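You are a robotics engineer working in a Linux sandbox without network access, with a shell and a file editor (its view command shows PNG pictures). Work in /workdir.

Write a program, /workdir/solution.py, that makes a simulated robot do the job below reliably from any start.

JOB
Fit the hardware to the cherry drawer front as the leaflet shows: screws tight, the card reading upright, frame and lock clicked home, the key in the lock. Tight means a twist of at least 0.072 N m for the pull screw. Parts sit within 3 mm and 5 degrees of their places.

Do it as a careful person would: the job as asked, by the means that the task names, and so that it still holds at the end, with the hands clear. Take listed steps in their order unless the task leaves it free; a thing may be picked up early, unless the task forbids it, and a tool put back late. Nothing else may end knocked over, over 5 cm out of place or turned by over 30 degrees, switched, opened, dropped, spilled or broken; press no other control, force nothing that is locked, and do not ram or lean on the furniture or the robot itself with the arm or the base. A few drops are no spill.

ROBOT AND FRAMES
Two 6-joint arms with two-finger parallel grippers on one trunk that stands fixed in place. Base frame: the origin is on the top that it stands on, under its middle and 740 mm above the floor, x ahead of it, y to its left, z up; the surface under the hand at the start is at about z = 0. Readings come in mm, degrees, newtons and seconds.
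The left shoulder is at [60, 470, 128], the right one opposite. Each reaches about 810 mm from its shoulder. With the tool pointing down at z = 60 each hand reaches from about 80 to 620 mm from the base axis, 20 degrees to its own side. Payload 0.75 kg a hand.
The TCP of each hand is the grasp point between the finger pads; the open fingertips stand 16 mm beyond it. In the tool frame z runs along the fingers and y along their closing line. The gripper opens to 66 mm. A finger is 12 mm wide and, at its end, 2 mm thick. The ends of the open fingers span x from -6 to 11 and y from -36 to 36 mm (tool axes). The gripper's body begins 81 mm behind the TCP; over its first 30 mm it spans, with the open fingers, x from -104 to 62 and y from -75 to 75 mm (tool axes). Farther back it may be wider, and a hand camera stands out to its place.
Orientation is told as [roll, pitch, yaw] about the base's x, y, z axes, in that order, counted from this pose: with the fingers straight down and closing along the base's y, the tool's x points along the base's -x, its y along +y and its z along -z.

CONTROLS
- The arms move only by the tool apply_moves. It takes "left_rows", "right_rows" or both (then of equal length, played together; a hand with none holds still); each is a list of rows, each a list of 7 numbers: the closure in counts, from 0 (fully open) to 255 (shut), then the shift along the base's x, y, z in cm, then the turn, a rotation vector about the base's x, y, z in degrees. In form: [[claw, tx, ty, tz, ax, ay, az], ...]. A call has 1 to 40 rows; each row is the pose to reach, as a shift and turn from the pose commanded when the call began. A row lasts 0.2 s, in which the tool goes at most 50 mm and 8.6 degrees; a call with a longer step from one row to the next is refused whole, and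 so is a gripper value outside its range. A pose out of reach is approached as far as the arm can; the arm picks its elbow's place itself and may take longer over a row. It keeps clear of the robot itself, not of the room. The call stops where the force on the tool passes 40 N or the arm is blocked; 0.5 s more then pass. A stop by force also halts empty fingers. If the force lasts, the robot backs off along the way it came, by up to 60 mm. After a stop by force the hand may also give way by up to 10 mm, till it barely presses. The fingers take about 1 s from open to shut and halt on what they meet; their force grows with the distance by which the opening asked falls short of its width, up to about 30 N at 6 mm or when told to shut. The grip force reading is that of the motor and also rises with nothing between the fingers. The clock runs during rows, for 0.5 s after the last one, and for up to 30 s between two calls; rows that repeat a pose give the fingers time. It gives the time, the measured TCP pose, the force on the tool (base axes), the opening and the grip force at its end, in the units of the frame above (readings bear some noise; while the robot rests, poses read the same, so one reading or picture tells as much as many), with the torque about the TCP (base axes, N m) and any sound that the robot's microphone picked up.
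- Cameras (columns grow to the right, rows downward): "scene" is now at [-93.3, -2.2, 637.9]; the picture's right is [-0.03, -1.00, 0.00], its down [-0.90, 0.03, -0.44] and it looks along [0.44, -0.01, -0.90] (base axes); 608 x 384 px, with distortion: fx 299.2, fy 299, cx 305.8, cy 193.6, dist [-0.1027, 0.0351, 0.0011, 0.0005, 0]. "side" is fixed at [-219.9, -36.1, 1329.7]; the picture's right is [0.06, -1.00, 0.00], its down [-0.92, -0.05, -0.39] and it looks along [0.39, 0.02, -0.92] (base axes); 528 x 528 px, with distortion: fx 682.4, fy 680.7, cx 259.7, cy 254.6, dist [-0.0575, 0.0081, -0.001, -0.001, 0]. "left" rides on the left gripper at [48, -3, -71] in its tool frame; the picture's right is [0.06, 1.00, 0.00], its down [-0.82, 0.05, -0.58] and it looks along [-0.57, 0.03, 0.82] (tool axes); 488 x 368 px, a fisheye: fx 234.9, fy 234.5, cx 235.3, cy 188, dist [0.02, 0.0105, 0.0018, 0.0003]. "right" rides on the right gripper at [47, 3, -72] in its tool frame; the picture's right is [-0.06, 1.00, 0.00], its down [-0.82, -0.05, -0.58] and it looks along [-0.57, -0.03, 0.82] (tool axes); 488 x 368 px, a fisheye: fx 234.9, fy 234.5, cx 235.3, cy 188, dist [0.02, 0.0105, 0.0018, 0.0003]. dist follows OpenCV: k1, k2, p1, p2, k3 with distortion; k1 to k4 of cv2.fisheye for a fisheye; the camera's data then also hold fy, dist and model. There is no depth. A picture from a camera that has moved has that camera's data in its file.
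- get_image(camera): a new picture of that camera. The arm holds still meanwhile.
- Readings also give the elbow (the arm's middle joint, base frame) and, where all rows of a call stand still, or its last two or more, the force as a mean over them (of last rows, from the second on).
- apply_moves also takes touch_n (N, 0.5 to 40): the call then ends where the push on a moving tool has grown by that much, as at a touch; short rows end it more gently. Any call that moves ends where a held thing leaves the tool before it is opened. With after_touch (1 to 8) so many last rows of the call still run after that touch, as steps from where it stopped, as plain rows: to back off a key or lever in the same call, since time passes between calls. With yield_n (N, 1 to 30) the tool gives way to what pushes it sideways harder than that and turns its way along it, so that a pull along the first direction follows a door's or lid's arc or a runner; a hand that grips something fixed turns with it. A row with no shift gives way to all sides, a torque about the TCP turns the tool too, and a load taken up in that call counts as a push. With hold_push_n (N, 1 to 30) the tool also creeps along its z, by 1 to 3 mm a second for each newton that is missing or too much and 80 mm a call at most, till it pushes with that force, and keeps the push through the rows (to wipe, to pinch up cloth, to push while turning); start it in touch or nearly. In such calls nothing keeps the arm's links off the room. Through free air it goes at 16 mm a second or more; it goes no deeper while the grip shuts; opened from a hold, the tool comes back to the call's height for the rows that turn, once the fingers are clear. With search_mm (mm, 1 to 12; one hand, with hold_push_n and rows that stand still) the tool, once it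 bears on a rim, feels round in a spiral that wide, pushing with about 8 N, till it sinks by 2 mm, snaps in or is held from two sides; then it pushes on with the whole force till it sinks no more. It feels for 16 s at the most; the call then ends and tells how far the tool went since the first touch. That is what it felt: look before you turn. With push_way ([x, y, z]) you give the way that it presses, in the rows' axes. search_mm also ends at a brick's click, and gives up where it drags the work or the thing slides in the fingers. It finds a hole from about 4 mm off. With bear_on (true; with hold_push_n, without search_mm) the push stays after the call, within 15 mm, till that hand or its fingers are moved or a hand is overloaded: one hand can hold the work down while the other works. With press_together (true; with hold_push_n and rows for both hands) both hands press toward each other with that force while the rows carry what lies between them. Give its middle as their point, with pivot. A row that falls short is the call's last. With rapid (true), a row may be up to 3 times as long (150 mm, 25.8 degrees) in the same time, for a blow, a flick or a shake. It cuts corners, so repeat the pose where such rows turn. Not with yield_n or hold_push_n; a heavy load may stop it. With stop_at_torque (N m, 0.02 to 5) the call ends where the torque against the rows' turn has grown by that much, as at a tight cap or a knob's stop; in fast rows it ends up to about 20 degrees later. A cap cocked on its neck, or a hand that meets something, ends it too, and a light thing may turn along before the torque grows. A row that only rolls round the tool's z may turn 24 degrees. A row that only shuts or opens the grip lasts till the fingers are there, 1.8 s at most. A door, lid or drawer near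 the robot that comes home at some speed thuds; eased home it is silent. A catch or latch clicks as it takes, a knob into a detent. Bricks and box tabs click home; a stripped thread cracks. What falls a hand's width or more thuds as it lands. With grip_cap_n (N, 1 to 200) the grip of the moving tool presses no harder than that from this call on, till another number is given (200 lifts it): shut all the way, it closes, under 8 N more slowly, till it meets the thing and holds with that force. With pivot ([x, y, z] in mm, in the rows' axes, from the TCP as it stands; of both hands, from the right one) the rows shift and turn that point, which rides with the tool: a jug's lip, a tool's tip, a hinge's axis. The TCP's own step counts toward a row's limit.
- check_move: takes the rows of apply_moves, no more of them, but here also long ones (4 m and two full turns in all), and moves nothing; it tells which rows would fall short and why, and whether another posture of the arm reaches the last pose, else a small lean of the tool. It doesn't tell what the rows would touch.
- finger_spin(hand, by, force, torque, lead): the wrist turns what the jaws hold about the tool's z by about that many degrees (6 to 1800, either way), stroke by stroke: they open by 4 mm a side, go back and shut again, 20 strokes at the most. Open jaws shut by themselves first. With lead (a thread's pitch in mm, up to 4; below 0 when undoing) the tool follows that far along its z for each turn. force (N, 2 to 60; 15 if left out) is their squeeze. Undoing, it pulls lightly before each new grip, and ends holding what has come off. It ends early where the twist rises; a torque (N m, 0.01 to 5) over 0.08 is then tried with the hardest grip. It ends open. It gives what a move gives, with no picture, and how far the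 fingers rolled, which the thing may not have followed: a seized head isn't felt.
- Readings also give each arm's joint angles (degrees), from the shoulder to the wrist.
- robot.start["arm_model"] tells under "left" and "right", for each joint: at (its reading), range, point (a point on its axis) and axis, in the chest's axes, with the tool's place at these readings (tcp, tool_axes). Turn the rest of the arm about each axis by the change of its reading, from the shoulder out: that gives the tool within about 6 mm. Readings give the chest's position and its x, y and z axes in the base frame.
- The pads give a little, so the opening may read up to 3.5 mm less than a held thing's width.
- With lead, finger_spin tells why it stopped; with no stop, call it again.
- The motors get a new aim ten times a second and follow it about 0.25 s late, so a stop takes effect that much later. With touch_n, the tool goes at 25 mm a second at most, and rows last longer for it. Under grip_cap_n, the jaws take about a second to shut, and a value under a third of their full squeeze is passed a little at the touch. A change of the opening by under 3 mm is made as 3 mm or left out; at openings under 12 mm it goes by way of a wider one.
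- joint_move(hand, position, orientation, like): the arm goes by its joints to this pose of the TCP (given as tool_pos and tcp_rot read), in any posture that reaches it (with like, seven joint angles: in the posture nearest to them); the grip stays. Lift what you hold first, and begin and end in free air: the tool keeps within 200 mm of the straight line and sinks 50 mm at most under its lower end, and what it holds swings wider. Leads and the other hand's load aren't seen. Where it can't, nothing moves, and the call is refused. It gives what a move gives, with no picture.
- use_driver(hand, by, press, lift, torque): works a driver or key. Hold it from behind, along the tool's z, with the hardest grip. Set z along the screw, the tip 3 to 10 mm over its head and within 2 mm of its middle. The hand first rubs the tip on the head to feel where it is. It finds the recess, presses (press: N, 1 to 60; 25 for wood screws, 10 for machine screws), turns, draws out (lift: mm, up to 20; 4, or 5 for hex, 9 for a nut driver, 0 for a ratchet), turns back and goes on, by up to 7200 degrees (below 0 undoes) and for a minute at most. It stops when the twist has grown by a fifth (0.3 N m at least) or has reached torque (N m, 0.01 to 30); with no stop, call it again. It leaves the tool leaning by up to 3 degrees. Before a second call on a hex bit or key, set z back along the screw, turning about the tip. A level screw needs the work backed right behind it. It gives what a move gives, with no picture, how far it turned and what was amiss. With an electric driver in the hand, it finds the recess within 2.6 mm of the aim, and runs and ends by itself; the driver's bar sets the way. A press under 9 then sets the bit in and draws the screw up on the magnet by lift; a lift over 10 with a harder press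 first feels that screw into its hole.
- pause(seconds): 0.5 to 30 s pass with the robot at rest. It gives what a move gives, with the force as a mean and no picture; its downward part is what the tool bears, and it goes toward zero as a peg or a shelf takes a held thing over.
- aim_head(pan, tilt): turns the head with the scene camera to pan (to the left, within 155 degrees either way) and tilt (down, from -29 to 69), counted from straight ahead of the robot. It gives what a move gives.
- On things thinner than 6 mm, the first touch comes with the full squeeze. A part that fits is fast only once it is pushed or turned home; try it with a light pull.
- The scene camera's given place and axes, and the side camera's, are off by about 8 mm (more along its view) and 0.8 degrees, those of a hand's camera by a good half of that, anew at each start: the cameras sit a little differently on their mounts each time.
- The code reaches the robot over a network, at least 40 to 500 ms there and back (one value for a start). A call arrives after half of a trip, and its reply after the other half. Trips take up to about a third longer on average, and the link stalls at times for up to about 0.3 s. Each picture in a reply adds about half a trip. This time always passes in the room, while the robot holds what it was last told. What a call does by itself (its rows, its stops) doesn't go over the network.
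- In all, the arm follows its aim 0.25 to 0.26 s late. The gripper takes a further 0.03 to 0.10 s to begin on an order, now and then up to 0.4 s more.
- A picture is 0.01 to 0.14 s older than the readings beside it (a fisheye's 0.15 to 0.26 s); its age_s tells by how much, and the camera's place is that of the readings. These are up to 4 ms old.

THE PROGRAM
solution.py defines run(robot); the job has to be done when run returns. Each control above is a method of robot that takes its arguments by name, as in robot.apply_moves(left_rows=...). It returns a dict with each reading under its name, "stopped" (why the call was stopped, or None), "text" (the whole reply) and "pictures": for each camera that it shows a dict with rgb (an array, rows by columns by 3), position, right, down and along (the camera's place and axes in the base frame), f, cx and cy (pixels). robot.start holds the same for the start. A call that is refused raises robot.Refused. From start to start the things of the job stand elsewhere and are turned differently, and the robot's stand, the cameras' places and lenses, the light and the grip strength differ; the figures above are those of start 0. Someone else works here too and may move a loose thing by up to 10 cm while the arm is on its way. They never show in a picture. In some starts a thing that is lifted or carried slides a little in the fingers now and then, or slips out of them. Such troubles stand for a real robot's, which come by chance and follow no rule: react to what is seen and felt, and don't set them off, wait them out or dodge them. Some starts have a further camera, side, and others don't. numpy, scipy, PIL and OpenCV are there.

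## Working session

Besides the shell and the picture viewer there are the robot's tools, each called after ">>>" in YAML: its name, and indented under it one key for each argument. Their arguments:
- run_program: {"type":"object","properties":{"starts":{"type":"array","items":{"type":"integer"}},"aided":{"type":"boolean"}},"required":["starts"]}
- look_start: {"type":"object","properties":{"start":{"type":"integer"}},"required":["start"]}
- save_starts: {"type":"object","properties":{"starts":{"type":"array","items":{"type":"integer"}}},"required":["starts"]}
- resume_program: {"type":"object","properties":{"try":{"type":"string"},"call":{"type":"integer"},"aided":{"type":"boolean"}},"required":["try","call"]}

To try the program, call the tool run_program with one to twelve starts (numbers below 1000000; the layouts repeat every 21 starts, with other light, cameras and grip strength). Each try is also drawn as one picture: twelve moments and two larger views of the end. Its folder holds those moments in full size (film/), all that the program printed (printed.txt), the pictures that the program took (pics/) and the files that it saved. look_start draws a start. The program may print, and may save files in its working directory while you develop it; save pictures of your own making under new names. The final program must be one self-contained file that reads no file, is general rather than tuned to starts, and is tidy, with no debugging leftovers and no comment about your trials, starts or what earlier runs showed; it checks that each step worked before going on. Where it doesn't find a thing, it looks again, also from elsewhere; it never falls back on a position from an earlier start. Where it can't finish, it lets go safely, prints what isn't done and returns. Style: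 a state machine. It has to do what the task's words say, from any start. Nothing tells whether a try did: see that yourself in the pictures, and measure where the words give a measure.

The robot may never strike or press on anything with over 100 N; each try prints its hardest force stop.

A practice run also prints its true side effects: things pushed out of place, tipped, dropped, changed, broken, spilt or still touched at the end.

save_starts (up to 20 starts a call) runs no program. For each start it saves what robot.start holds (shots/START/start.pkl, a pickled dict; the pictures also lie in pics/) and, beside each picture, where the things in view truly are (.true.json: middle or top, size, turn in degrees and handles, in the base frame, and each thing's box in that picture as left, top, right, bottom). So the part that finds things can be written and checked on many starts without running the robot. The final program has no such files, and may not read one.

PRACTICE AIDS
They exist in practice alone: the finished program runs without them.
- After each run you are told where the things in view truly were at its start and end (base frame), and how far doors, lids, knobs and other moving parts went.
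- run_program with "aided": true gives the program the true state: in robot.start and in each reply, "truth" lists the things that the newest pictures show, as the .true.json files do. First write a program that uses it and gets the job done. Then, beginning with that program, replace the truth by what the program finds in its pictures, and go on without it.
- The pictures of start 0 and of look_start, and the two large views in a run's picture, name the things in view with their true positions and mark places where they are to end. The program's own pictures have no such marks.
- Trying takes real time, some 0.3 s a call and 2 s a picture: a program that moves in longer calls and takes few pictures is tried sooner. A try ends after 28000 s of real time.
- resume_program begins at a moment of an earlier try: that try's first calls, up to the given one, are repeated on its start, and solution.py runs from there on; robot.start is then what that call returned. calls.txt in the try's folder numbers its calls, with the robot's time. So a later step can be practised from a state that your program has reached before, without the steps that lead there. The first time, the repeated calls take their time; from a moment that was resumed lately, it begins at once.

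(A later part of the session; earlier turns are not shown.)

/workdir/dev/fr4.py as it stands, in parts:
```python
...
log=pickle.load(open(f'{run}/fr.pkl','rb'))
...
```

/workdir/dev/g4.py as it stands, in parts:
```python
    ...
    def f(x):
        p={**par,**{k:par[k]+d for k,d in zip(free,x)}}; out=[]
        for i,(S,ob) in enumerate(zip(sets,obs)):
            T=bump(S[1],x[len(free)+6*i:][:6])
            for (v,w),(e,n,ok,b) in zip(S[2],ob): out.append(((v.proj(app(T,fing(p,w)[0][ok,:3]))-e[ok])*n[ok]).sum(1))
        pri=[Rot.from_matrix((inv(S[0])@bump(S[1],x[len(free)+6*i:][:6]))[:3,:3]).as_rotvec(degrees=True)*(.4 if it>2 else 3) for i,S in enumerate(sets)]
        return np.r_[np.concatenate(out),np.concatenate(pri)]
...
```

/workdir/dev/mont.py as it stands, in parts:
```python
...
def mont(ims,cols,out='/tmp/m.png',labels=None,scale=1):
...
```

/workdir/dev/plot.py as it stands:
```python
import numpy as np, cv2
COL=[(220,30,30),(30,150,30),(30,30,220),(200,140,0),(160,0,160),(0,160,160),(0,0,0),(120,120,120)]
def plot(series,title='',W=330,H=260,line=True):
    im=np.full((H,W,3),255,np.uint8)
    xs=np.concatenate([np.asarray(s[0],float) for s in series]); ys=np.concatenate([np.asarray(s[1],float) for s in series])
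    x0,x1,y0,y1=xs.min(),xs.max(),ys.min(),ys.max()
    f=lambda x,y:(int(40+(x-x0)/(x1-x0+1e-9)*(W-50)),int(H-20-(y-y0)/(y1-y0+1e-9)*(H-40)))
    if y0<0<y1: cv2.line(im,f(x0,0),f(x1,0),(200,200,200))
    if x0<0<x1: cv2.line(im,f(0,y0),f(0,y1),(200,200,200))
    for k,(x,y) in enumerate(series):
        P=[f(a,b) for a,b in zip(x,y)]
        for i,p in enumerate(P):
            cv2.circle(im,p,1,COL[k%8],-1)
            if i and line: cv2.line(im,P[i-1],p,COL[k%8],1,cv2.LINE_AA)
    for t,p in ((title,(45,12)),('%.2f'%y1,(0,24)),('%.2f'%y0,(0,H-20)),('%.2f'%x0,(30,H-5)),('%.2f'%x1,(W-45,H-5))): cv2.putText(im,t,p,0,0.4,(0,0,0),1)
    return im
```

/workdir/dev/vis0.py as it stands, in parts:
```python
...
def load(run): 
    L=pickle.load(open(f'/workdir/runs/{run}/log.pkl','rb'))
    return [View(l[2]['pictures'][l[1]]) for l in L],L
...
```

View /workdir/start0/pics/000_scene.png

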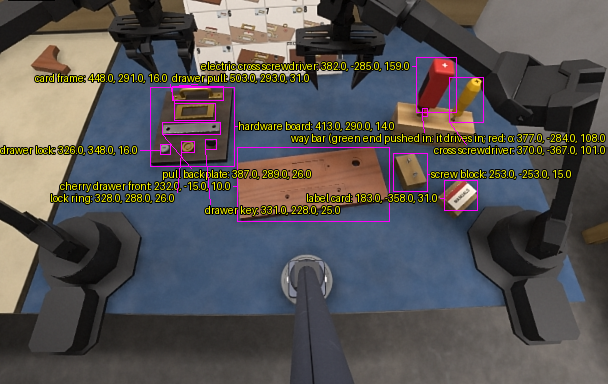

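```bash
cd /workdir; cat dev/mont.py dev/g2.py dev/g4.py; cat solution.py | tail -40; ls runs/010_start0 runs/010_start0/pics runs/004_start0/pics; python3 -c "
import json
for t in json.load(open('shots/0/'+[f for f in __import__('os').listdir('shots/0') if f.endswith('json')][0]))['things']: print(t)
" ; ls shots/0 shots/0/pics
```

```text
import sys,glob,numpy as np,cv2
def mont(ims,cols,out='/tmp/m.png',labels=None,scale=1):
    ims=[cv2.resize(i,None,fx=scale,fy=scale,interpolation=cv2.INTER_CUBIC if scale>1 else cv2.INTER_AREA) if scale!=1 else i for i in ims]
    H=max(i.shape[0] for i in ims);W=max(i.shape[1] for i in ims)
    rows=(len(ims)+cols-1)//cols
    M=np.zeros((H*rows,W*cols,3),np.uint8)
    for k,i in enumerate(ims):
        i=np.ascontiguousarray(i if i.ndim==3 else np.dstack([i]*3)).copy()
        if labels: cv2.putText(i,str(labels[k]),(3,12),0,0.45,(0,255,0),1)
        M[(k//cols)*H:(k//cols)*H+i.shape[0],(k%cols)*W:(k%cols)*W+i.shape[1]]=i
    cv2.imwrite(out,M[:,:,::-1])
from vis0 import *
V,L=load('004_start0')
TF=planar(232,-15,-83); TB=planar(413,290,-88)
def front(p,cam):
    D=[-.33]*3; z=19
    G=[('out',allv(rect(0,0,340,144,z,60,30)),[.5,0,-.5])]
    for s in(-1,1):
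        G+=[('ph',allv(circ(s*p['px'],p['py'],p['pr'],z-p['bd'],14)),D),('fh',allv(circ(s*p['fx'],p['fy'],p['fr'],z,10)),D)]
    G+=[('lock',allv(np.vstack([circ(p['lx'],p['ly'],p['lr'],z-p['rd'],8,-50,50),circ(p['lx'],p['ly'],p['lr'],z-p['rd'],8,130,230),
        line((p['lx']-4,p['ly']-p['lf'],z-p['rd']),(p['lx']+4,p['ly']-p['lf'],z-p['rd']),(5,)),line((p['lx']+4,p['ly']+p['lf'],z-p['rd']),(p['lx']-4,p['ly']+p['lf'],z-p['rd']),(5,))])),D)]
    G+=[('card',facing(rect(0,p['fy'],p['cw'],p['ch'],z,16,10),cam,-1),D),('bp',facing(rect(0,p['py'],p['bw'],p['bh'],z,24,10),cam,-1),D),('ring',facing(circ(p['lx'],p['ly'],p['rr'],z,24),cam,-1),D)]
    G+=[('cardf',facing(rect(0,p['fy'],p['cw'],p['ch'],z-p['cd'],16,10),cam,-1),[.33]*3)]
    return G
par=dict(px=60,py=-34,pr=5,bd=1,fx=47,fy=32,fr=2.5,lx=115,ly=32,lr=9.5,lf=8,rd=1,cw=78,ch=39,bw=151,bh=29,rr=15.7,cd=2)
idx=[11,12,13,14,15,16,23]; Ts=[]
E=None
for i in idx:
    v=V[i]; T=inv(v.T)@TF if E is None else inv(v.T@E)@TF
    G=front(par,inv(T)[:3,3])[:6]; M=np.vstack([g[1] for g in G])[:,:6]; W=np.vstack([np.tile(g[2],(len(g[1]),1)) for g in G])
    T,ok,r=fitpose(v,T,M,W,(20,12,8,5,3,2) if E is None else (8,5,3,2),finger_mask(v)); E=inv(v.T)@TF@inv(T); Ts.append(T)
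par,Ts,ms=bundle([V[i] for i in idx],Ts,front,par,list(par))
for i,T in zip(idx,Ts): print(i,*camerr(V[i],TF,T))
out=[grid(ortho(V[15],Ts[4],90,140,7,57,18,.1),90,140,7,57,.1,5),grid(ortho(V[14],Ts[3],-85,-35,-59,-9,18,.1),-85,-35,-59,-9,.1,5),grid(ortho(V[13],Ts[2],-60,-10,7,57,19,.1),-60,-10,7,57,.1,5)]
mont(out,3)

def board(p,cam):
    B=[.4,.4,.2]; D=[-.33]*3
    G=[('out',away(rect(0,0,190,240,p['bz'],30,36),cam),[.4,0,-.6])]
    G+=[('plate',away(rect(0,p['by'],p['bw'],p['bh'],27,30,6),cam),B)]
    for s in(-1,1):
        G+=[('bh',allv(circ(s*p['bx'],p['by'],p['br'],27,14)),D),('ph',allv(circ(s*p['px'],p['py'],p['pr'],p['pz'],10)),D)]
        G+=[('foot',away(np.vstack([line((s*70,p['py']-s*p['pw']/2,p['pz']),(s*70,p['py']+s*p['pw']/2,p['pz']),(6,))]),cam),B)]
        G+=[('foot2',away(rect(s*60,p['py'],20,p['pw'],p['pz'],6,1)[[0,1,2,3,4,5,7,8,9,10,11,12]],cam),B)]
    G+=[('frame',away(rect(0,p['fy'],p['fw'],p['fh'],p['fz'],20,10),cam),B),('win',away(rect(0,p['fy'],p['ww'],p['wh'],p['fz'],14,8),cam,-1),[-.4,-.4,-.2])]
    G+=[('ring',away(circ(0,p['ry'],p['rr'],p['rz'],28),cam),B),('lock',away(circ(p['lx'],p['ry'],p['lr'],p['lz'],24),cam),B)]
    return G
par=dict(bz=12,by=-26,bw=150,bh=28,bx=60,br=5,px=60,py=90,pr=2.4,pz=20,pw=18,fy=35,fw=104,fh=48,fz=22,ww=70,wh=32,ry=-85,rr=15,rz=28,lx=-60,lr=12,lz=28)
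idx=[10,0,1,2,3,4,5,6,7,8,9]; Ts=[]; E=None
for i in idx:
    v=V[i]; T=inv(v.T)@TB if E is None else inv(v.T@E)@TB
    G=board(par,inv(T)[:3,3])[1:]; M=np.vstack([g[1] for g in G])[:,:6]; W=np.vstack([np.tile(g[2],(len(g[1]),1)) for g in G])
    T,ok,r=fitpose(v,T,M,W,(20,12,8,5,3,2) if E is None else (12,8,5,3,2),finger_mask(v)); E=inv(v.T)@TB@inv(T); Ts.append(T)
par,Ts,ms=bundle([V[i] for i in idx],Ts,board,par,list(par),rs=(5,3,2,1.5))
for i,T in zip(idx,Ts): print(i,*camerr(V[i],TB,T))
pickle.dump((idx,Ts),open('/tmp/b.pkl','wb'))
def cr(i,P,w=55,sc=5):
    k=idx.index(i); u=V[i].proj(app(Ts[k],P)).astype(int); im=np.pad(V[i].rgb,((w,w),(w,w),(0,0)))[u[1]:u[1]+2*w,u[0]:u[0]+2*w]
    return cv2.resize((255*(im/255.)**.7).astype(np.uint8),None,fx=3.6,fy=3.6,interpolation=cv2.INTER_CUBIC)
mont([cr(4,(0,-85,28)),cr(5,(-60,-85,28)),cr(6,(60,-85,35)),cr(4,(60,-85,35)),cr(8,(60,-85,35)),cr(8,(-60,-85,28)),cr(8,(0,-85,28)),cr(1,(55,90,28))],4,'/tmp/m2.png')
from vis0 import *
R0=np.diag([-1.,1,-1])
def tool(o,h): return se3(Rot.from_euler('xyz',o[h+'_tcp_rot'],degrees=True).as_matrix()@R0,o[h+'_tool_pos'])
def fing(p,w):
    G=[]
    for s in(-1,1):
        y=s*(w/2+p['g'])
        A=np.array([p['hw'],y+s*p['ty'],16+p['tz']]);B=np.array([-p['hw'],y-s*p['ty'],16-p['tz']]); C=B+40*np.array([-p['a'],s*p['b'],-1]); A2=A+[0,s*p['t'],0]; D=A2+25*np.array([p['a2'],s*p['c'],-1])
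        for nm,a,b,n in(('tip',A,B,8),('far',B,C,24),('out',D,A2,14)):
            if s<0: a,b=b,a
            G.append((nm,line(a,b,(n,),1.2)))
    return np.vstack([g[1] for g in G]),np.concatenate([[g[0]]*len(g[1]) for g in G])
par=dict(g=0,hw=5,a=.35,b=0.09,t=2,c=.45,a2=.25,tz=0,ty=0)
sets=[]
for run in('007_start0','007_start4'):
    V,L=load(run)
    for h,ii in(('left',range(0,5)),('right',range(10,15))):
        T0=inv(V[ii[0]].T)@tool(L[ii[0]][3],h)
        sets.append([T0,T0,[(V[i],L[i][3][h+'_grip_width']) for i in ii]])
W=np.array([-.33]*3)
for it,r in enumerate((25,20,14,10,6,4,3,2,2)):
    free=[] if it<2 else list(par)
    obs=[[search(v,S[1],fing(par,w)[0],np.tile(W,(92,1)),r,thr=12) for v,w in S[2]] for S in sets]
    def f(x):
        p={**par,**{k:par[k]+d for k,d in zip(free,x)}}; out=[]
        for i,(S,ob) in enumerate(zip(sets,obs)):
            T=bump(S[1],x[len(free)+6*i:][:6])
            for (v,w),(e,n,ok,b) in zip(S[2],ob): out.append(((v.proj(app(T,fing(p,w)[0][ok,:3]))-e[ok])*n[ok]).sum(1))
        pri=[Rot.from_matrix((inv(S[0])@bump(S[1],x[len(free)+6*i:][:6]))[:3,:3]).as_rotvec(degrees=True)*(.4 if it>2 else 3) for i,S in enumerate(sets)]
        return np.r_[np.concatenate(out),np.concatenate(pri)]
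    o=least_squares(f,np.zeros(len(free)+24),loss='soft_l1' if it<4 else 'cauchy',f_scale=max(.3,r/6),max_nfev=15)
    par.update({k:par[k]+d for k,d in zip(free,o.x)})
    for i,S in enumerate(sets): S[1]=bump(S[1],o.x[len(free)+6*i:][:6])
print({k:round(v,3) for k,v in par.items()},1.48*np.median(np.abs(o.fun)))
for S in sets:
    D=inv(S[0])@S[1]; print(inv(S[0])[:3,3].round(1),inv(S[1])[:3,3].round(1),D[:3,3].round(1),Rot.from_matrix(D[:3,:3]).as_rotvec(degrees=True).round(2),S[2][0][0].f,S[2][0][0].c)
mont([overlay(S[2][k][0],S[1],fing(par,S[2][k][1])[0],None,3)[330:800,300:1100] for S in sets[:3:2] for k in(0,3)],2)
pickle.dump([S[1] for S in sets],open('/tmp/he.pkl','wb'))
    def pose(s,h): return np.array(s.last[h+'_tool_pos']), rpy(*s.last[h+'_tcp_rot'])
    def rel(s,h,d,rv=(0,0,0),step=30.,astep=7.,hold=1,**kw):
        d=np.array(d,float); rv=np.array(rv,float)
        n=max(1,int(math.ceil(max(np.linalg.norm(d)/step,np.linalg.norm(rv)/astep))))
        rows=[[s.claw[h],*(d*k/n/10),*(rv*k/n)] for k in range(1,n+1)]
        rows+= [rows[-1]]*hold
        rows=[[float(v) for v in r] for r in rows]
        return s.upd(s.r.apply_moves(**{h+'_rows':rows},**kw))
    def goto(s,h,p,R,it=1,**kw):
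        for i in range(it):
            p0,Rc=s.pose(h)
            o=s.rel(h,np.array(p)-p0,Rot.from_matrix(R@Rc.T).as_rotvec(degrees=True),**kw)
        return o
    def pic(s,c,tag=''):
        o=s.upd(s.r.get_image(camera=c))
        s.log.append((tag,c,{k:v for k,v in o.items()}, dict(s.last)))
        return o
    def save(s,name='log.pkl'): pickle.dump(s.log,open(name,'wb'))
def run(robot):
    e=Ex(robot)
    def go(h,p,R,tag=None,cam=None):
        o=e.goto(h,p,R,it=2); print(h,p,o[h+'_tool_pos'],o[h+'_tcp_rot'],o[h+'_joint angles'],o['stopped'])
        if tag: e.pic(cam or h,tag)
    e.goto('right',[260,-110,260],rpy(0,0,0)); go('right',[240,-470,290],rpy(0,0,0)); go('left',[240,470,290],rpy(0,0,0))
    for pan,tilt in ((0,60),(-25,55)):
        robot.aim_head(pan=pan,tilt=tilt); e.pic('scene','survey')
    go('right',[200,-250,200],rpy(0,0,0))
    look=lambda a,yaw=-90: rpy(-a,0,0)@R0@rpy(0,0,yaw)
    go('left',[220,100,200],look(0)); go('left',[220,60,150],look(45),'grip0')
    go('right',[200,-250,200],rpy(0,0,-90),'grip-90','left')
    go('left',[250,150,200],look(0))
    go('right',[235,-230,120],rpy(0,0,-90),'screws'); go('right',[245,-240,90],rpy(0,0,-90),'screws')
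    go('right',[245,-240,90],rpy(0,0,90),'screws')
    go('right',[200,-330,110],rpy(0,0,90),'card'); go('right',[185,-350,80],rpy(0,0,128),'card')
    go('right',[200,-330,110],rpy(0,0,0)); go('right',[190,-330,110],rpy(0,0,-52),'card'); go('right',[183,-358,65],rpy(0,0,-52),'card')
    go('right',[200,-330,150],rpy(0,0,0))
    go('right',[250,-250,290],rpy(0,0,0)); go('right',[340,-285,280],rpy(0,0,-9),'driver'); go('right',[382,-285,270],rpy(0,0,-9),'driver')
    go('right',[382,-265,290],rpy(0,0,-99),'driver'); go('right',[382,-285,265],rpy(0,0,-99),'driver')
    go('right',[382,-285,290],rpy(0,0,81),'driver')
    e.save()
runs/004_start0/pics:
000_left.json
000_left.png
000_right.json
000_right.png
000_scene.json
000_scene.png
000_side.json
000_side.png
003_left.json
003_left.png
007_left.json
007_left.png
010_left.json
010_left.png
013_left.json
013_left.png
017_left.json
017_left.png
020_left.json
020_left.png
024_left.json
024_left.png
027_left.json
027_left.png
031_left.json
031_left.png
034_left.json
034_left.png
038_left.json
038_left.png
041_right.json
041_right.png
045_right.json
045_right.png
048_right.json
048_right.png
052_right.json
052_right.png
055_right.json
055_right.png
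059_right.json
059_right.png
062_right.json
062_right.png
066_right.json
066_right.png
069_right.json
069_right.png
072_right.json
072_right.png
076_right.json
076_right.png
080_right.json
080_right.png
083_right.json
083_right.png
087_right.json
087_right.png
090_right.json
090_right.png
093_right.json
093_right.png

runs/010_start0:
calls.txt
film
film.png
log.pkl
pics
printed.txt
solution.py

runs/010_start0/pics:
000_left.json
000_left.png
000_right.json
000_right.png
000_scene.json
000_scene.png
000_side.json
000_side.png
009_scene.json
009_scene.png
011_scene.json
011_scene.png
019_left.json
019_left.png
023_left.json
023_left.png
029_right.json
029_right.png
032_right.json
032_right.png
036_right.json
036_right.png
039_right.json
039_right.png
043_right.json
043_right.png
049_right.json
049_right.png
053_right.json
053_right.png
061_right.json
061_right.png
065_right.json
065_right.png
068_right.json
068_right.png
072_right.json
072_right.png
076_right.json
076_right.png
shots/0:
pics
start.pkl

shots/0/pics:
000_left.json
000_left.png
000_left.true.json
000_right.json
000_right.png
000_right.true.json
000_scene.json
000_scene.png
000_scene.true.json
000_side.json
000_side.png
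000_side.true.jsonTraceback (most recent call last):
  File "<string>", line 3, in <module>
    for t in json.load(open('shots/0/'+[f for f in __import__('os').listdir('shots/0') if f.endswith('json')][0]))['things']: print(t)
                                       ~~~~~~~~~~~~~~~~~~~~~~~~~~~~~~~~~~~~~~~~~~~~~~~~~~~~~~~~~~~~~~~~~~~~~~^^^
IndexError: list index out of range
```

```bash
cd /workdir; python3 -c "
import json
d=json.load(open('shots/0/pics/000_side.true.json'))
print(d.keys())
for t in d['things']: print(t)
"; cat > /tmp/a.py <<'E'
import sys; sys.path.insert(0,'/workdir/dev')
from vis0 import *
V,L=load('004_start0')
print([(i,l[0],np.round(l[3][l[1]+'_tool_pos']).tolist(),np.round(l[3][l[1]+'_tcp_rot']).tolist()) for i,l in enumerate(L)])
mont([V[i].rgb for i in (10,1,4,8,11,13)],3)
E
python3 /tmp/a.py
```

```text
dict_keys(['time_s', 'things'])
{'name': 'cherry drawer front', 'centre': [232.0, -15.0, 10.0], 'size': [340.0, 144.0, 19.0], 'yaw': -83.0, 'tilt': 0, 'foot_top_z': [0.0, 19.0], 'box': [177, 265, 349, 346]}
{'name': 'pull backplate', 'centre': [387.0, 289.0, 26.0], 'size': [150.0, 28.0, 3.0], 'yaw': -88.0, 'tilt': 0, 'foot_top_z': [24.0, 27.0], 'box': [86, 218, 158, 232]}
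{'name': 'drawer pull', 'centre': [503.0, 293.0, 31.0], 'size': [140.0, 18.0, 41.0], 'yaw': -88.0, 'tilt': 0, 'foot_top_z': [10.0, 52.0], 'box': [97, 169, 161, 183]}
{'name': 'label card', 'centre': [183.0, -358.0, 31.0], 'size': [76.0, 38.0, 2.0], 'yaw': -52.0, 'tilt': 0, 'foot_top_z': [30.0, 32.0], 'box': [413, 316, 454, 352]}
{'name': 'lock ring', 'centre': [328.0, 288.0, 26.0], 'size': [30.0, 30.0, 4.0], 'yaw': -88.0, 'tilt': 0, 'foot_top_z': [24.0, 28.0], 'box': [111, 243, 126, 257]}
{'name': 'drawer key', 'centre': [331.0, 228.0, 25.0], 'size': [24.0, 6.0, 44.0], 'yaw': -88.0, 'tilt': 3, 'foot_top_z': [3.0, 47.0], 'box': [141, 245, 153, 254]}
{'name': 'pull screw', 'centre': [234.0, -257.0, 32.0], 'size': [9.0, 9.0, 22.0], 'yaw': -78.0, 'tilt': 0, 'foot_top_z': [21.0, 43.0]}
{'name': 'pull screw', 'centre': [273.0, -249.0, 32.0], 'size': [9.0, 9.0, 22.0], 'yaw': -78.0, 'tilt': 0, 'foot_top_z': [21.0, 43.0]}
{'name': 'card frame', 'centre': [448.0, 291.0, 16.0], 'size': [104.0, 48.0, 13.0], 'yaw': -88.0, 'tilt': 0, 'foot_top_z': [9.0, 22.0], 'box': [100, 190, 150, 212]}
{'name': 'drawer lock', 'centre': [326.0, 348.0, 16.0], 'size': [24.0, 24.0, 24.0], 'yaw': -88.0, 'tilt': 0, 'foot_top_z': [4.0, 28.0], 'box': [85, 244, 97, 256]}
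{'name': 'hardware board', 'centre': [413.0, 290.0, 14.0], 'size': [190.0, 240.0, 27.0], 'yaw': -88.0, 'tilt': 0, 'foot_top_z': [0.0, 27.0], 'box': [73, 166, 173, 272]}
{'name': 'electric cross screwdriver', 'centre': [382.0, -285.0, 159.0], 'size': [42.0, 42.0, 134.0], 'yaw': -99.0, 'tilt': 0, 'foot_top_z': [92.0, 226.0], 'box': [394, 186, 427, 229]}
{'name': 'way bar (green end pushed in: it drives in; red: o', 'centre': [377.0, -284.0, 108.0], 'moves': 'slides', 'axis': [-0.99, 0.16, -0.01], 'now': 5.0, 'shut_open': [-5.0, 5.0]}
{'name': 'electric cross screwdriver shaft', 'centre': [383.0, -285.0, 55.0], 'moves': 'turns', 'axis': [-0.01, 0.0, 1.0], 'pivot': [383.0, -285.0, 6.0], 'now': -0.0, 'shut_open': [0.0, 360.0]}
{'name': 'screw block', 'centre': [253.0, -253.0, 15.0], 'size': [50.0, 80.0, 30.0], 'yaw': -78.0, 'tilt': 0, 'foot_top_z': [0.0, 30.0], 'box': [362, 278, 397, 323]}
{'name': 'cross screwdriver', 'centre': [370.0, -367.0, 101.0], 'size': [32.0, 28.0, 190.0], 'yaw': -99.0, 'tilt': 1, 'foot_top_z': [6.0, 196.0], 'box': [437, 207, 461, 236]}
[(0, 'pull backplate_120_0_0', [406.0, 289.0, 148.0], [-0.0, -0.0, 0.0]), (1, 'drawer pull_60_0_0', [504.0, 294.0, 86.0], [0.0, 1.0, 0.0]), (2, 'card frame_60_0_0', [438.0, 292.0, 75.0], [0.0, 0.0, -0.0]), (3, 'pull backplate_45_0_0', [387.0, 288.0, 75.0], [-0.0, -1.0, 0.0]), (4, 'lock ring_45_0_0', [338.0, 288.0, 71.0], [0.0, -0.0, 0.0]), (5, 'drawer lock_30_0_0', [331.0, 349.0, 58.0], [-1.0, -0.0, 0.0]), (6, 'drawer key_45_0_0', [336.0, 228.0, 80.0], [-0.0, 0.0, -0.0]), (7, 'drawer key_50_0_-60', [336.0, 229.0, 83.0], [-0.0, 0.0, -60.0]), (8, 'lock ring_70_-30_0', [292.0, 289.0, 97.0], [0.0, -30.0, 0.0]), (9, 'card frame_80_-30_0', [409.0, 290.0, 95.0], [-0.0, -30.0, 0.0]), (10, 'lock ring_200_0_0', [330.0, 287.0, 236.0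], [0.0, 0.0, 0.0]), (11, 'cherry drawer front_160_0_0', [262.0, -15.0, 166.0], [-0.0, 0.0, -0.0]), (12, 'cherry drawer front_70_0_0', [261.0, -18.0, 81.0], [0.0, -0.0, 0.0]), (13, 'cherry drawer front_35_0_0', [273.0, -14.0, 56.0], [0.0, -0.0, -0.0]), (14, 'cherry drawer front_35_0_0', [201.0, -17.0, 52.0], [-1.0, 0.0, 0.0]), (15, 'cherry drawer front_30_0_0', [288.0, -123.0, 57.0], [1.0, -0.0, 0.0]), (16, 'cherry drawer front_100_0_0', [231.0, -127.0, 119.0], [-1.0, 0.0, -0.0]), (17, 'screw block_70_0_0', [253.0, -254.0, 104.0], [0.0, -0.0, 0.0]), (18, 'screw block_40_0_0', [252.0, -253.0, 68.0], [-0.0, -0.0, -0.0]), (19, 'label card_60_0_30', [183.0, -358.0, 91.0], [0.0, 0.0, 30.0]), (20, 'label card_35_0_30', [182.0, -358.0, 66.0], [-0.0, -0.0, 30.0]), (21, '[250, -280, 0]_200_0_0', [250.0, -280.0, 198.0], [-0.0, 0.0, -0.0]), (22, '[300, -285, 130]_20_-40_0', [287.0, -284.0, 145.0], [0.0, -40.0, 0.0]), (23, '[250, -280, 0]_260_0_0', [249.0, -280.0, 260.0], [-0.0, -0.0, -0.0]), (24, '[400, -50, 0]_260_0_0', [382.0, -79.0, 258.0], [-0.0, 0.0, 0.0]), (25, '[520, -20, 200]_20_-10_0', [384.0, -77.0, 256.0], [-0.0, 0.0, 0.0]), (26, '[520, 80, 200]_20_-10_0', [386.0, -76.0, 253.0], [-0.0, 0.0, 0.0])]
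```

View /tmp/m.png

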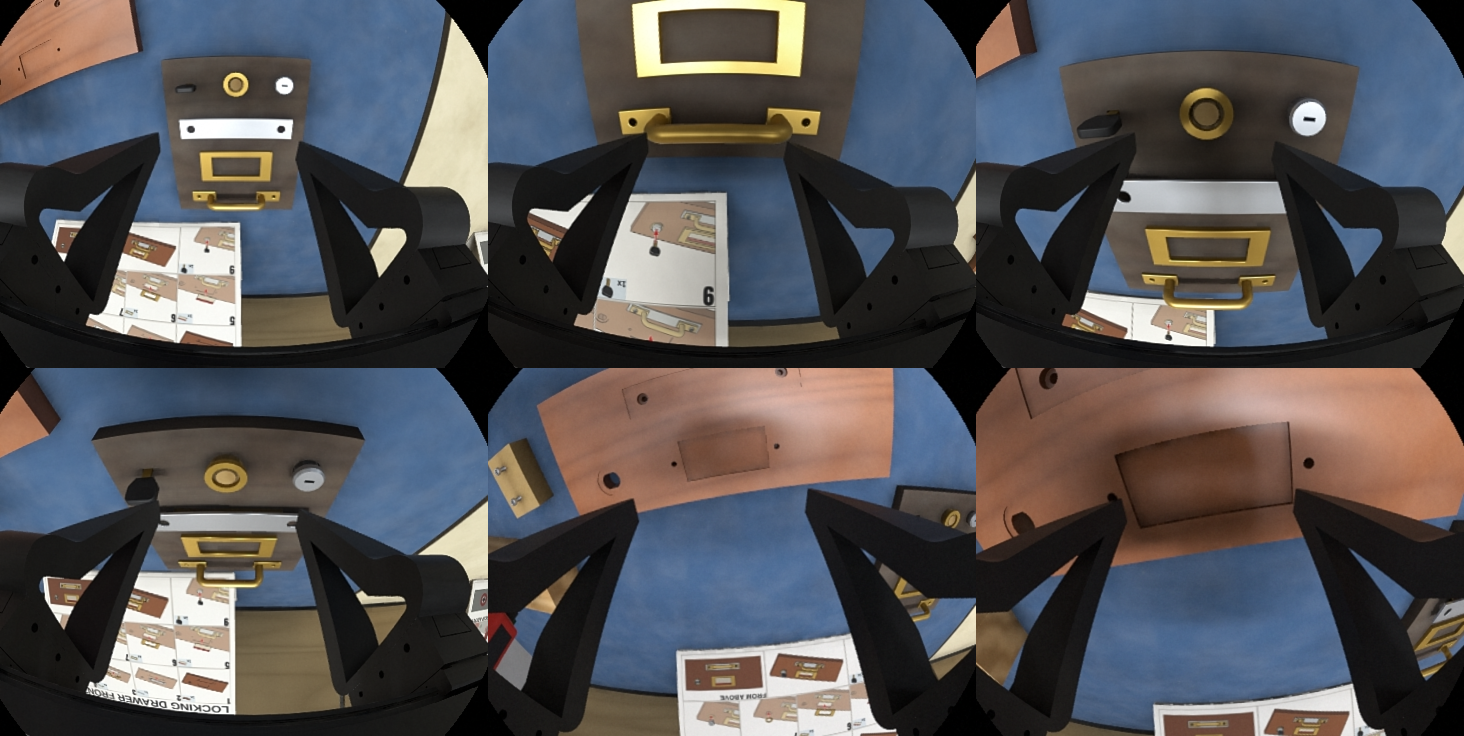

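```bash
cd /workdir; cat > dev/lay.py <<'E'
import json,glob,numpy as np,cv2,sys
sys.path.insert(0,'/workdir/dev')
from mont import mont
def things(s):
    T={}
    for f in glob.glob(f'/workdir/shots/{s}/pics/*.true.json'):
        for t in json.load(open(f))['things']:
            T.setdefault(t['name']+(str(t['centre']) if t['name']=='pull screw' else ''),t)
    return T
def R2(a): a=np.radians(a); return np.array([[np.cos(a),-np.sin(a)],[np.sin(a),np.cos(a)]])
def box(c,w,h,yaw): return np.array([[-w,-h],[w,-h],[w,h],[-w,h]])/2@R2(yaw).T+np.array(c[:2])
def layout(s):
    T=things(s); o={}
    for k,n in(('front','cherry drawer front'),('board','hardware board'),('sb','screw block'),('card','label card'),('drv','electric cross screwdriver'),('man','cross screwdriver')):
        if n in T: o[k]=np.array([*T[n]['centre'][:2],T[n]['yaw']])
    return o
if __name__=='__main__':
    ims=[]
    for s in range(20):
        o=layout(s); k=.32; im=np.full((225,300,3),40,np.uint8)
        px=lambda P:np.round(np.c_[150-np.atleast_2d(P)[:,1]*k,215-np.atleast_2d(P)[:,0]*k]).astype(np.int32)
        def poly(P,c): cv2.fillPoly(im,[px(P)],c)
        poly(box(o['front'],340,144,o['front'][2]),(200,110,70)); poly(box(o['board'],190,240,o['board'][2]),(120,110,100))
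        if 'sb' in o: poly(box(o['sb'],50,80,o['sb'][2]),(200,180,100))
        if 'card' in o: poly(box(o['card'],80,60,o['card'][2]),(255,255,255))
        if 'drv' in o:
            poly(box(o['drv'][:2]+R2(o['drv'][2])@[42,0],190,70,o['drv'][2]),(230,200,150)); poly(box(o['drv'],42,42,o['drv'][2]),(255,0,0))
        f=o['front']; P=np.array([[60,-34],[-60,-34],[115,32],[0,-34]])@R2(f[2]).T+f[:2]
        for p in px(P[:3]): cv2.circle(im,tuple(map(int,p)),2,(0,0,0),-1)
        cv2.circle(im,tuple(map(int,px([0,0])[0])),int(60*k),(150,150,150),-1)
        cv2.circle(im,tuple(map(int,px([60,470])[0])),int(570*k),(0,255,0),1); cv2.circle(im,tuple(map(int,px([60,-470])[0])),int(520*k),(0,200,255),1)
        print(s,f,'screwsR',np.linalg.norm(P[:2]-[60,-470],axis=1).round(),'lockL/plateL',np.linalg.norm(P[2:]-[60,470],axis=1).round(),'sb',o.get('sb'))
        ims.append(im)
    mont(ims,5,labels=range(20))
E
python3 dev/lay.py
```

```text
0 [232. -15. -83.] screwsR [418. 527.] lockL/plateL [634. 508.] sb [ 253. -253.  -78.]
1 [ 230.   -6. -100.] screwsR [430. 549.] lockL/plateL [622. 490.] sb [ 213. -255. -101.]
2 [312. -54. -99.] screwsR [418. 532.] lockL/plateL [695. 563.] sb [ 350. -304. -106.]
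3 [288. -52. -87.] screwsR [407. 513.] lockL/plateL [689. 559.] sb [ 363. -298.  -79.]
4 [262. -42. -92.] screwsR [405. 518.] lockL/plateL [669. 538.] sb [ 264. -266.  -99.]
5 [ 316.  -47. -112.] screwsR [430. 550.] lockL/plateL [680. 552.] sb [ 283. -300.  -96.]
6 [234. -79. -91.] screwsR [360. 473.] lockL/plateL [695. 566.] sb None
7 [266. -68. -78.] screwsR [384. 481.] lockL/plateL [695. 572.] sb [ 219. -305. -102.]
8 [ 236.  -57. -114.] screwsR [391. 511.] lockL/plateL [664. 533.] sb [ 161. -299.  -93.]Traceback (most recent call last):
  File "/workdir/dev/lay.py", line 23, in <module>
    poly(box(o['front'],340,144,o['front'][2]),(200,110,70)); poly(box(o['board'],190,240,o['board'][2]),(120,110,100))
                                                                       ~^^^^^^^^^
KeyError: 'board'
```

View /tmp/m.png

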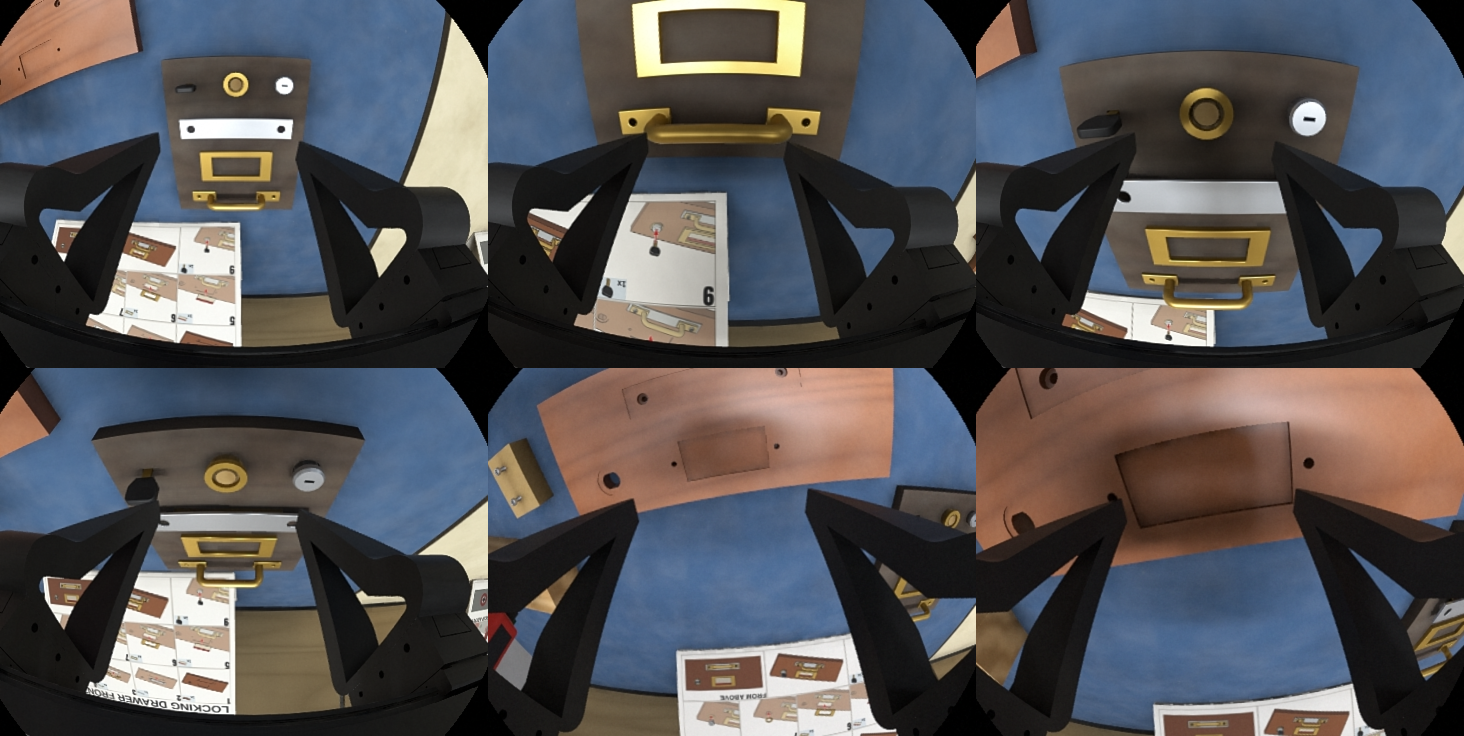

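```bash
cd /workdir; sed -i "s/; poly(box(o\['board'\],190,240,o\['board'\]\[2\]),(120,110,100))/\n        if 'board' in o: poly(box(o['board'],190,240,o['board'][2]),(120,110,100))/" dev/lay.py; python3 dev/lay.py | tail -11
```

```text
9 [319.  46. -87.] screwsR [508. 616.] lockL/plateL [614. 482.] sb [ 143. -178. -113.]
10 [231. -35. -91.] screwsR [399. 514.] lockL/plateL [652. 523.] sb [ 248. -272.  -61.]
11 [ 279.  -53. -101.] screwsR [404. 521.] lockL/plateL [681. 549.] sb [ 319. -281.  -99.]
12 [239. -56. -85.] screwsR [382. 491.] lockL/plateL [675. 549.] sb None
13 [312. -45. -84.] screwsR [426. 526.] lockL/plateL [692. 563.] sb [ 178. -294.  -64.]
14 [282. -64. -76.] screwsR [396. 488.] lockL/plateL [697. 574.] sb [ 318. -303.  -75.]
15 [ 318.  -34. -101.] screwsR [439. 554.] lockL/plateL [678. 546.] sb [ 255. -269. -101.]
16 [245. -76. -92.] screwsR [367. 480.] lockL/plateL [695. 565.] sb [ 209. -301. -101.]
17 [252. -66. -87.] screwsR [378. 487.] lockL/plateL [689. 561.] sb [ 219. -308. -100.]
18 [308. -65. -88.] screwsR [406. 510.] lockL/plateL [708. 577.] sb [ 207. -297. -107.]
19 [272. -46. -90.] screwsR [405. 516.] lockL/plateL [677. 546.] sb None
```

View /tmp/m.png

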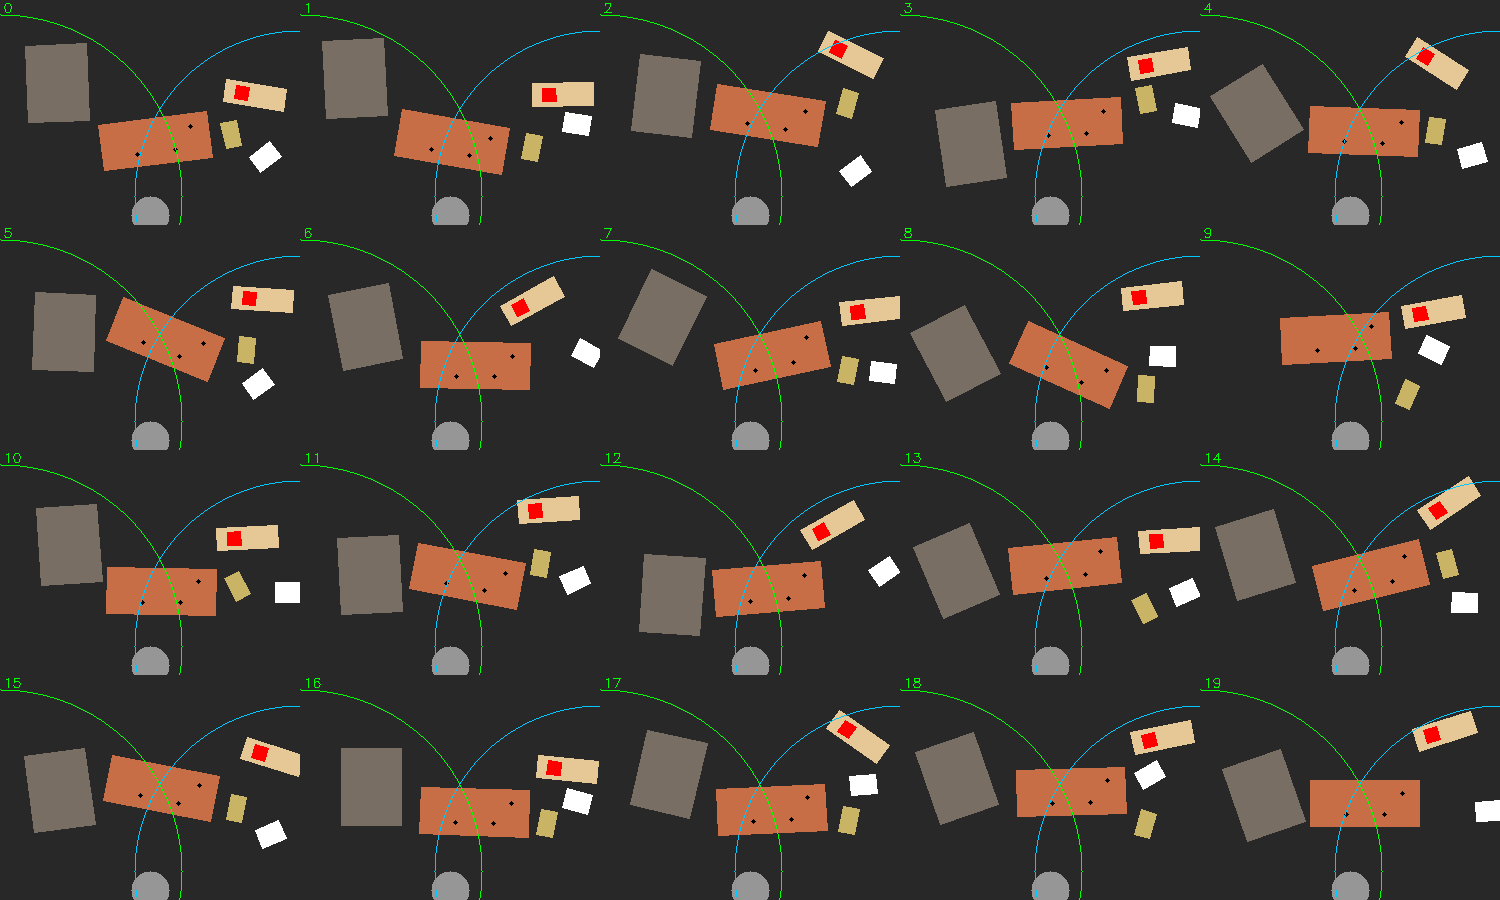

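```bash
cd /workdir
python3 - <<'E'
import pickle
L=pickle.load(open('runs/010_start0/log.pkl','rb'))
l=L[5]
for k,v in l[3].items():
    if k not in('pictures','arm_model','truth'): print(k,repr(v)[:900])
p=l[2]['pictures']['right']; print({k:v for k,v in p.items() if k!='rgb'})
print(l[3]['arm_model']['left'])
E
cat dev/fr4.py; head -c 1500 runs/009_start0/printed.txt
```

```text
stopped None
text 'taken'
time_s 35.7
left_tool_pos [250.5, 149.7, 201.9]
left_tcp_rot [0.1, -0.1, -90.5]
left_contact_force [0.5, 1.6, 4.3]
left_moment [0.15, 0.2, -0.04]
left_grip_width 66.0
left_grasp_force 0.1
left_joint angles [59.3, 2.6, 0.0, 91.9, 0.0, 85.4, -31.2]
left_elbow [97.1, 407.1, 425.1]
right_tool_pos [246.0, -239.7, 89.3]
right_tcp_rot [0.0, -0.1, -89.9]
right_contact_force [1.1, 3.3, 7.0]
right_moment [-0.36, 0.17, 0.0]
right_grip_width 66.0
right_grasp_force 0.0
right_joint angles [51.1, -5.1, 0.0, 123.6, 0.0, 61.5, 141.0]
right_elbow [80.9, -445.0, 432.0]
chest position [0.2, -0.0, 128.0]
chest axes [[1.0, 0.0, 0.0], [0.0, 1.0, 0.0], [0.0, 0.0, 1.0]]
head pan, tilt [-25.0, 55.0]
right joints allow a turn about the tool's z of [30.0, -310.0]
left joints allow a turn about the tool's z of [140.0, -200.0]
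taken ''
{'position': array([ 249.3, -191. ,  160.4]), 'right': array([ 9.983e-01, -5.790e-02,  5.000e-04]), 'down': array([-0.0476, -0.8158,  0.5763]), 'along': array([-0.033 , -0.5754, -0.8173]), 'f': 234.9, 'cx': 235.3, 'cy': 188.0, 'fy': 234.5, 'dist': array([0.02  , 0.0105, 0.0018, 0.0003]), 'model': 'fisheye', 'age_s': 0.174}
{'at': [30.87, 5.94, 0.0, 85.08, 0.02, 89.57, 30.77], 'range': [[-175.0, 175.0], [-104.0, 70.0], [0.0, 0.0], [2.0, 178.0], [-175.0, 175.0], [-105.0, 126.0], [-175.0, 175.0]], 'point': [[60.0, 470.0, -48.0], [60.0, 470.0, 0.0], [60.0, 470.0, 0.0], [137.5, 423.7, 292.3], [309.1, 321.1, 288.7], [394.9, 269.8, 287.0], [394.0, 270.3, 182.2]], 'axis': [[0.0, 0.0, -1.0], [0.5131, 0.8583, 0.0], [0.0, 0.0, 0.0], [0.5131, 0.8583, 0.0], [-0.8582, 0.5131, 0.0177], [0.5131, 0.8583, -0.0003], [0.0089, -0.005, 0.9999]], 'slides': [False, False, False, False, False, False, False], 'tcp': [393.2, 270.8, 87.2], 'tool_axes': [[-1.0, 0.0009, 0.0081], [0.0009, 1.0, 0.005], [-0.0081, 0.005, -1.0]]}
import sys,glob,pickle,numpy as np; sys.path.insert(0,'dev')
from plot import plot; from mont import mont
run=sorted(glob.glob('runs/*_start0'))[-1]
log=pickle.load(open(f'{run}/fr.pkl','rb'))
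C=np.cumsum([l[1] for l in log],0); X=np.array([l[2] for l in log]); X-=X[0]; t=np.arange(len(X))
for i in range(0,len(X),21): print(log[i][0],np.std((X-C)[i+2:i+21],0).round(2),np.std([l[3] for l in log[i+2:i+21]],0).round(2))
mont([plot([(t,X[:,k]),(t,C[:,k])],'pos '+'rtz'[k],W=600,H=260) for k in range(3)],3)
```

```bash
mkdir -p /workdir/src; cd /workdir; cat > src/10_geom.py <<'E'
import math

import cv2
import numpy as np
from numpy.linalg import inv, norm
from scipy.optimize import least_squares

DOWN = np.diag([-1., 1., -1.])      # tool axes with the fingers straight down


# ---------------------------------------------------------------- geometry

def rotation(vec):
    """Rotation matrix of a rotation vector in degrees."""
    return cv2.Rodrigues(np.radians(np.asarray(vec, float)))[0]


def rotvec(R):
    """Rotation vector, in degrees, of a rotation matrix."""
    axis = np.array([R[2, 1] - R[1, 2], R[0, 2] - R[2, 0], R[1, 0] - R[0, 1]]) / 2
    angle = math.atan2(norm(axis), (np.trace(R) - 1) / 2)
    return np.degrees(axis * angle / max(norm(axis), 1e-12))


def pose(R=np.eye(3), t=(0, 0, 0)):
    T = np.eye(4)
    T[:3, :3], T[:3, 3] = R, t
    return T


def shift(x=0., y=0., z=0.):
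    return pose(t=(x, y, z))


def planar(x, y, yaw=0., z=0.):
    return pose(rotation((0, 0, yaw)), (x, y, z))


def hand_down(x, y, z, yaw):
    return pose(rotation((0, 0, yaw)) @ DOWN, (x, y, z))


def apply(T, points):
    return np.asarray(points, float) @ T[:3, :3].T + T[:3, 3]


def nudged(T, x):
    """T moved in its own axes by a shift x[:3] and a rotation vector x[3:]."""
    return T @ pose(rotation(x[3:6]), x[:3])


def heading(T):
    """Yaw of a thing lying flat, or of a hand pointing down."""
    return math.degrees(math.atan2(-T[0, 1], T[1, 1]))


def wrap(angle, period=360.):
    return (angle + period / 2) % period - period / 2


def blend(A, B, f):
    return pose(rotation(f * rotvec(B[:3, :3] @ A[:3, :3].T)) @ A[:3, :3], A[:3, 3] + f * (B[:3, 3] - A[:3, 3]))
E
cat > /tmp/exp.py <<'E'

import pickle
JO=[0,1,3,4,5,6]
PLAY=np.array([.08,.8,.3,.2,.2,.1])
class Arm:
    def __init__(s,robot,side):
        s.robot=robot; s.side=side; m=robot.start['arm_model'][side]; chest=np.array(robot.start['chest position'])
        s.at=np.array(m['at'])[JO]; s.pt=np.array(m['point'])[JO]+chest; s.ax=np.array(m['axis'])[JO]; s.ax/=norm(s.ax,axis=1)[:,None]
        u,_,vt=np.linalg.svd(np.array(m['tool_axes']).T); s.T0=pose(u@vt,np.array(m['tcp'])+chest); s.claw=0
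        s.read(robot.start)
    def read(s,o):
        r,p,y=o[s.side+'_tcp_rot']
        s.T=pose(rotation((0,0,y))@rotation((0,p,0))@rotation((r,0,0))@DOWN,o[s.side+'_tool_pos'])
        s.q=s.ik(s.T,np.array(o[s.side+'_joint angles'])[JO]); s.o=o
    def fk(s,q):
        T=np.eye(4); ax=[];pt=[]
        for a,p,d in zip(s.ax,s.pt,q-s.at):
            ax.append(T[:3,:3]@a); pt.append(apply(T,p)); R=rotation(a*d); T=T@pose(R,p-R@p)
        T=T@s.T0; ax=np.array(ax)
        return T,np.vstack([np.radians(np.cross(ax,T[:3,3]-pt)).T,ax.T])
    def ik(s,G,q):
        for _ in range(12):
            T,J=s.fk(q); e=np.r_[G[:3,3]-T[:3,3],rotvec(G[:3,:3]@T[:3,:3].T)]
            if norm(e)<.005: break
            d=np.linalg.solve(J,e); q=q+d/max(1,abs(d).max()/25)
        return q
    def rows(s,qs):
        T0=s.fk(s.q)[0]; out=[]
        for q in qs:
            T=s.fk(q)[0]; out.append([s.claw,*map(float,(T[:3,3]-T0[:3,3])/10),*map(float,rotvec(T[:3,:3]@T0[:3,:3].T))])
        return out
    def send(s,qs,**kw):
        o=s.robot.apply_moves(**{s.side+'_rows':s.rows(qs)},**kw); s.read(o); return o
    def go(s,G):
        n=int(max(norm(G[:3,3]-s.T[:3,3])/25,norm(rotvec(G[:3,:3]@s.T[:3,:3].T))/6))+3
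        q=s.q; w=np.zeros(6); qs=[]
        for k in range(1,n+1):
            f=k/n; q1=s.ik(blend(s.T,G,f*f*(3-2*f)),q); w=np.clip(w+8*(q1-q),-PLAY,PLAY); q=q1; qs.append(q+w)
        return s.send(qs+[qs[-1]]*2+[q])
    def step(s,dq,play,mode):
        w=np.sign(dq)*play
        if mode==0: qs=[s.q+dq+w]*3+[s.q+dq]
        if mode==1: qs=[s.q+w*.7+dq*.2,s.q+w*.9+dq*.6,s.q+w+dq*.9]+[s.q+dq+w]*3+[s.q+dq]
        return s.send(qs)
def run(robot):
    a=Arm(robot,'left'); b=Arm(robot,'right'); rng=np.random.default_rng(0); log=[]
    b.go(hand_down(260,-110,260,0)); b.go(hand_down(240,-470,290,0))
    a.go(hand_down(300,150,150,0))
    for k in range(2):
        G=hand_down(252,-23,60,0); a.go(G); print('coarse',(a.T[:3,3]-G[:3,3]).round(1),rotvec(a.T[:3,:3]@DOWN.T).round(1),a.o['left_contact_force'])
    print(a.fk(a.q)[1].round(2))
    for mode in(0,1):
        for j,amp in((0,.15),(1,.3),(2,.3),(4,.4),(5,.6),(3,.4),(-1,0)):
            for k in range(16 if j>=0 else 8):
                dq=np.zeros(6)
                if j>=0: dq[j]=amp*rng.uniform(.2,1)*(1,1,-1,-1)[k%4]
                q0=a.q; p0=a.T[:3,3]; a.step(dq,PLAY*.8,mode); log.append((mode,j,dq,a.q-q0,a.T[:3,3]-p0,a.o['time_s']))
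    pickle.dump((log,a.fk(a.q)[1]),open('fr.pkl','wb'))
E
cat src/10_geom.py /tmp/exp.py > solution.py
```

```text
(no output)
```

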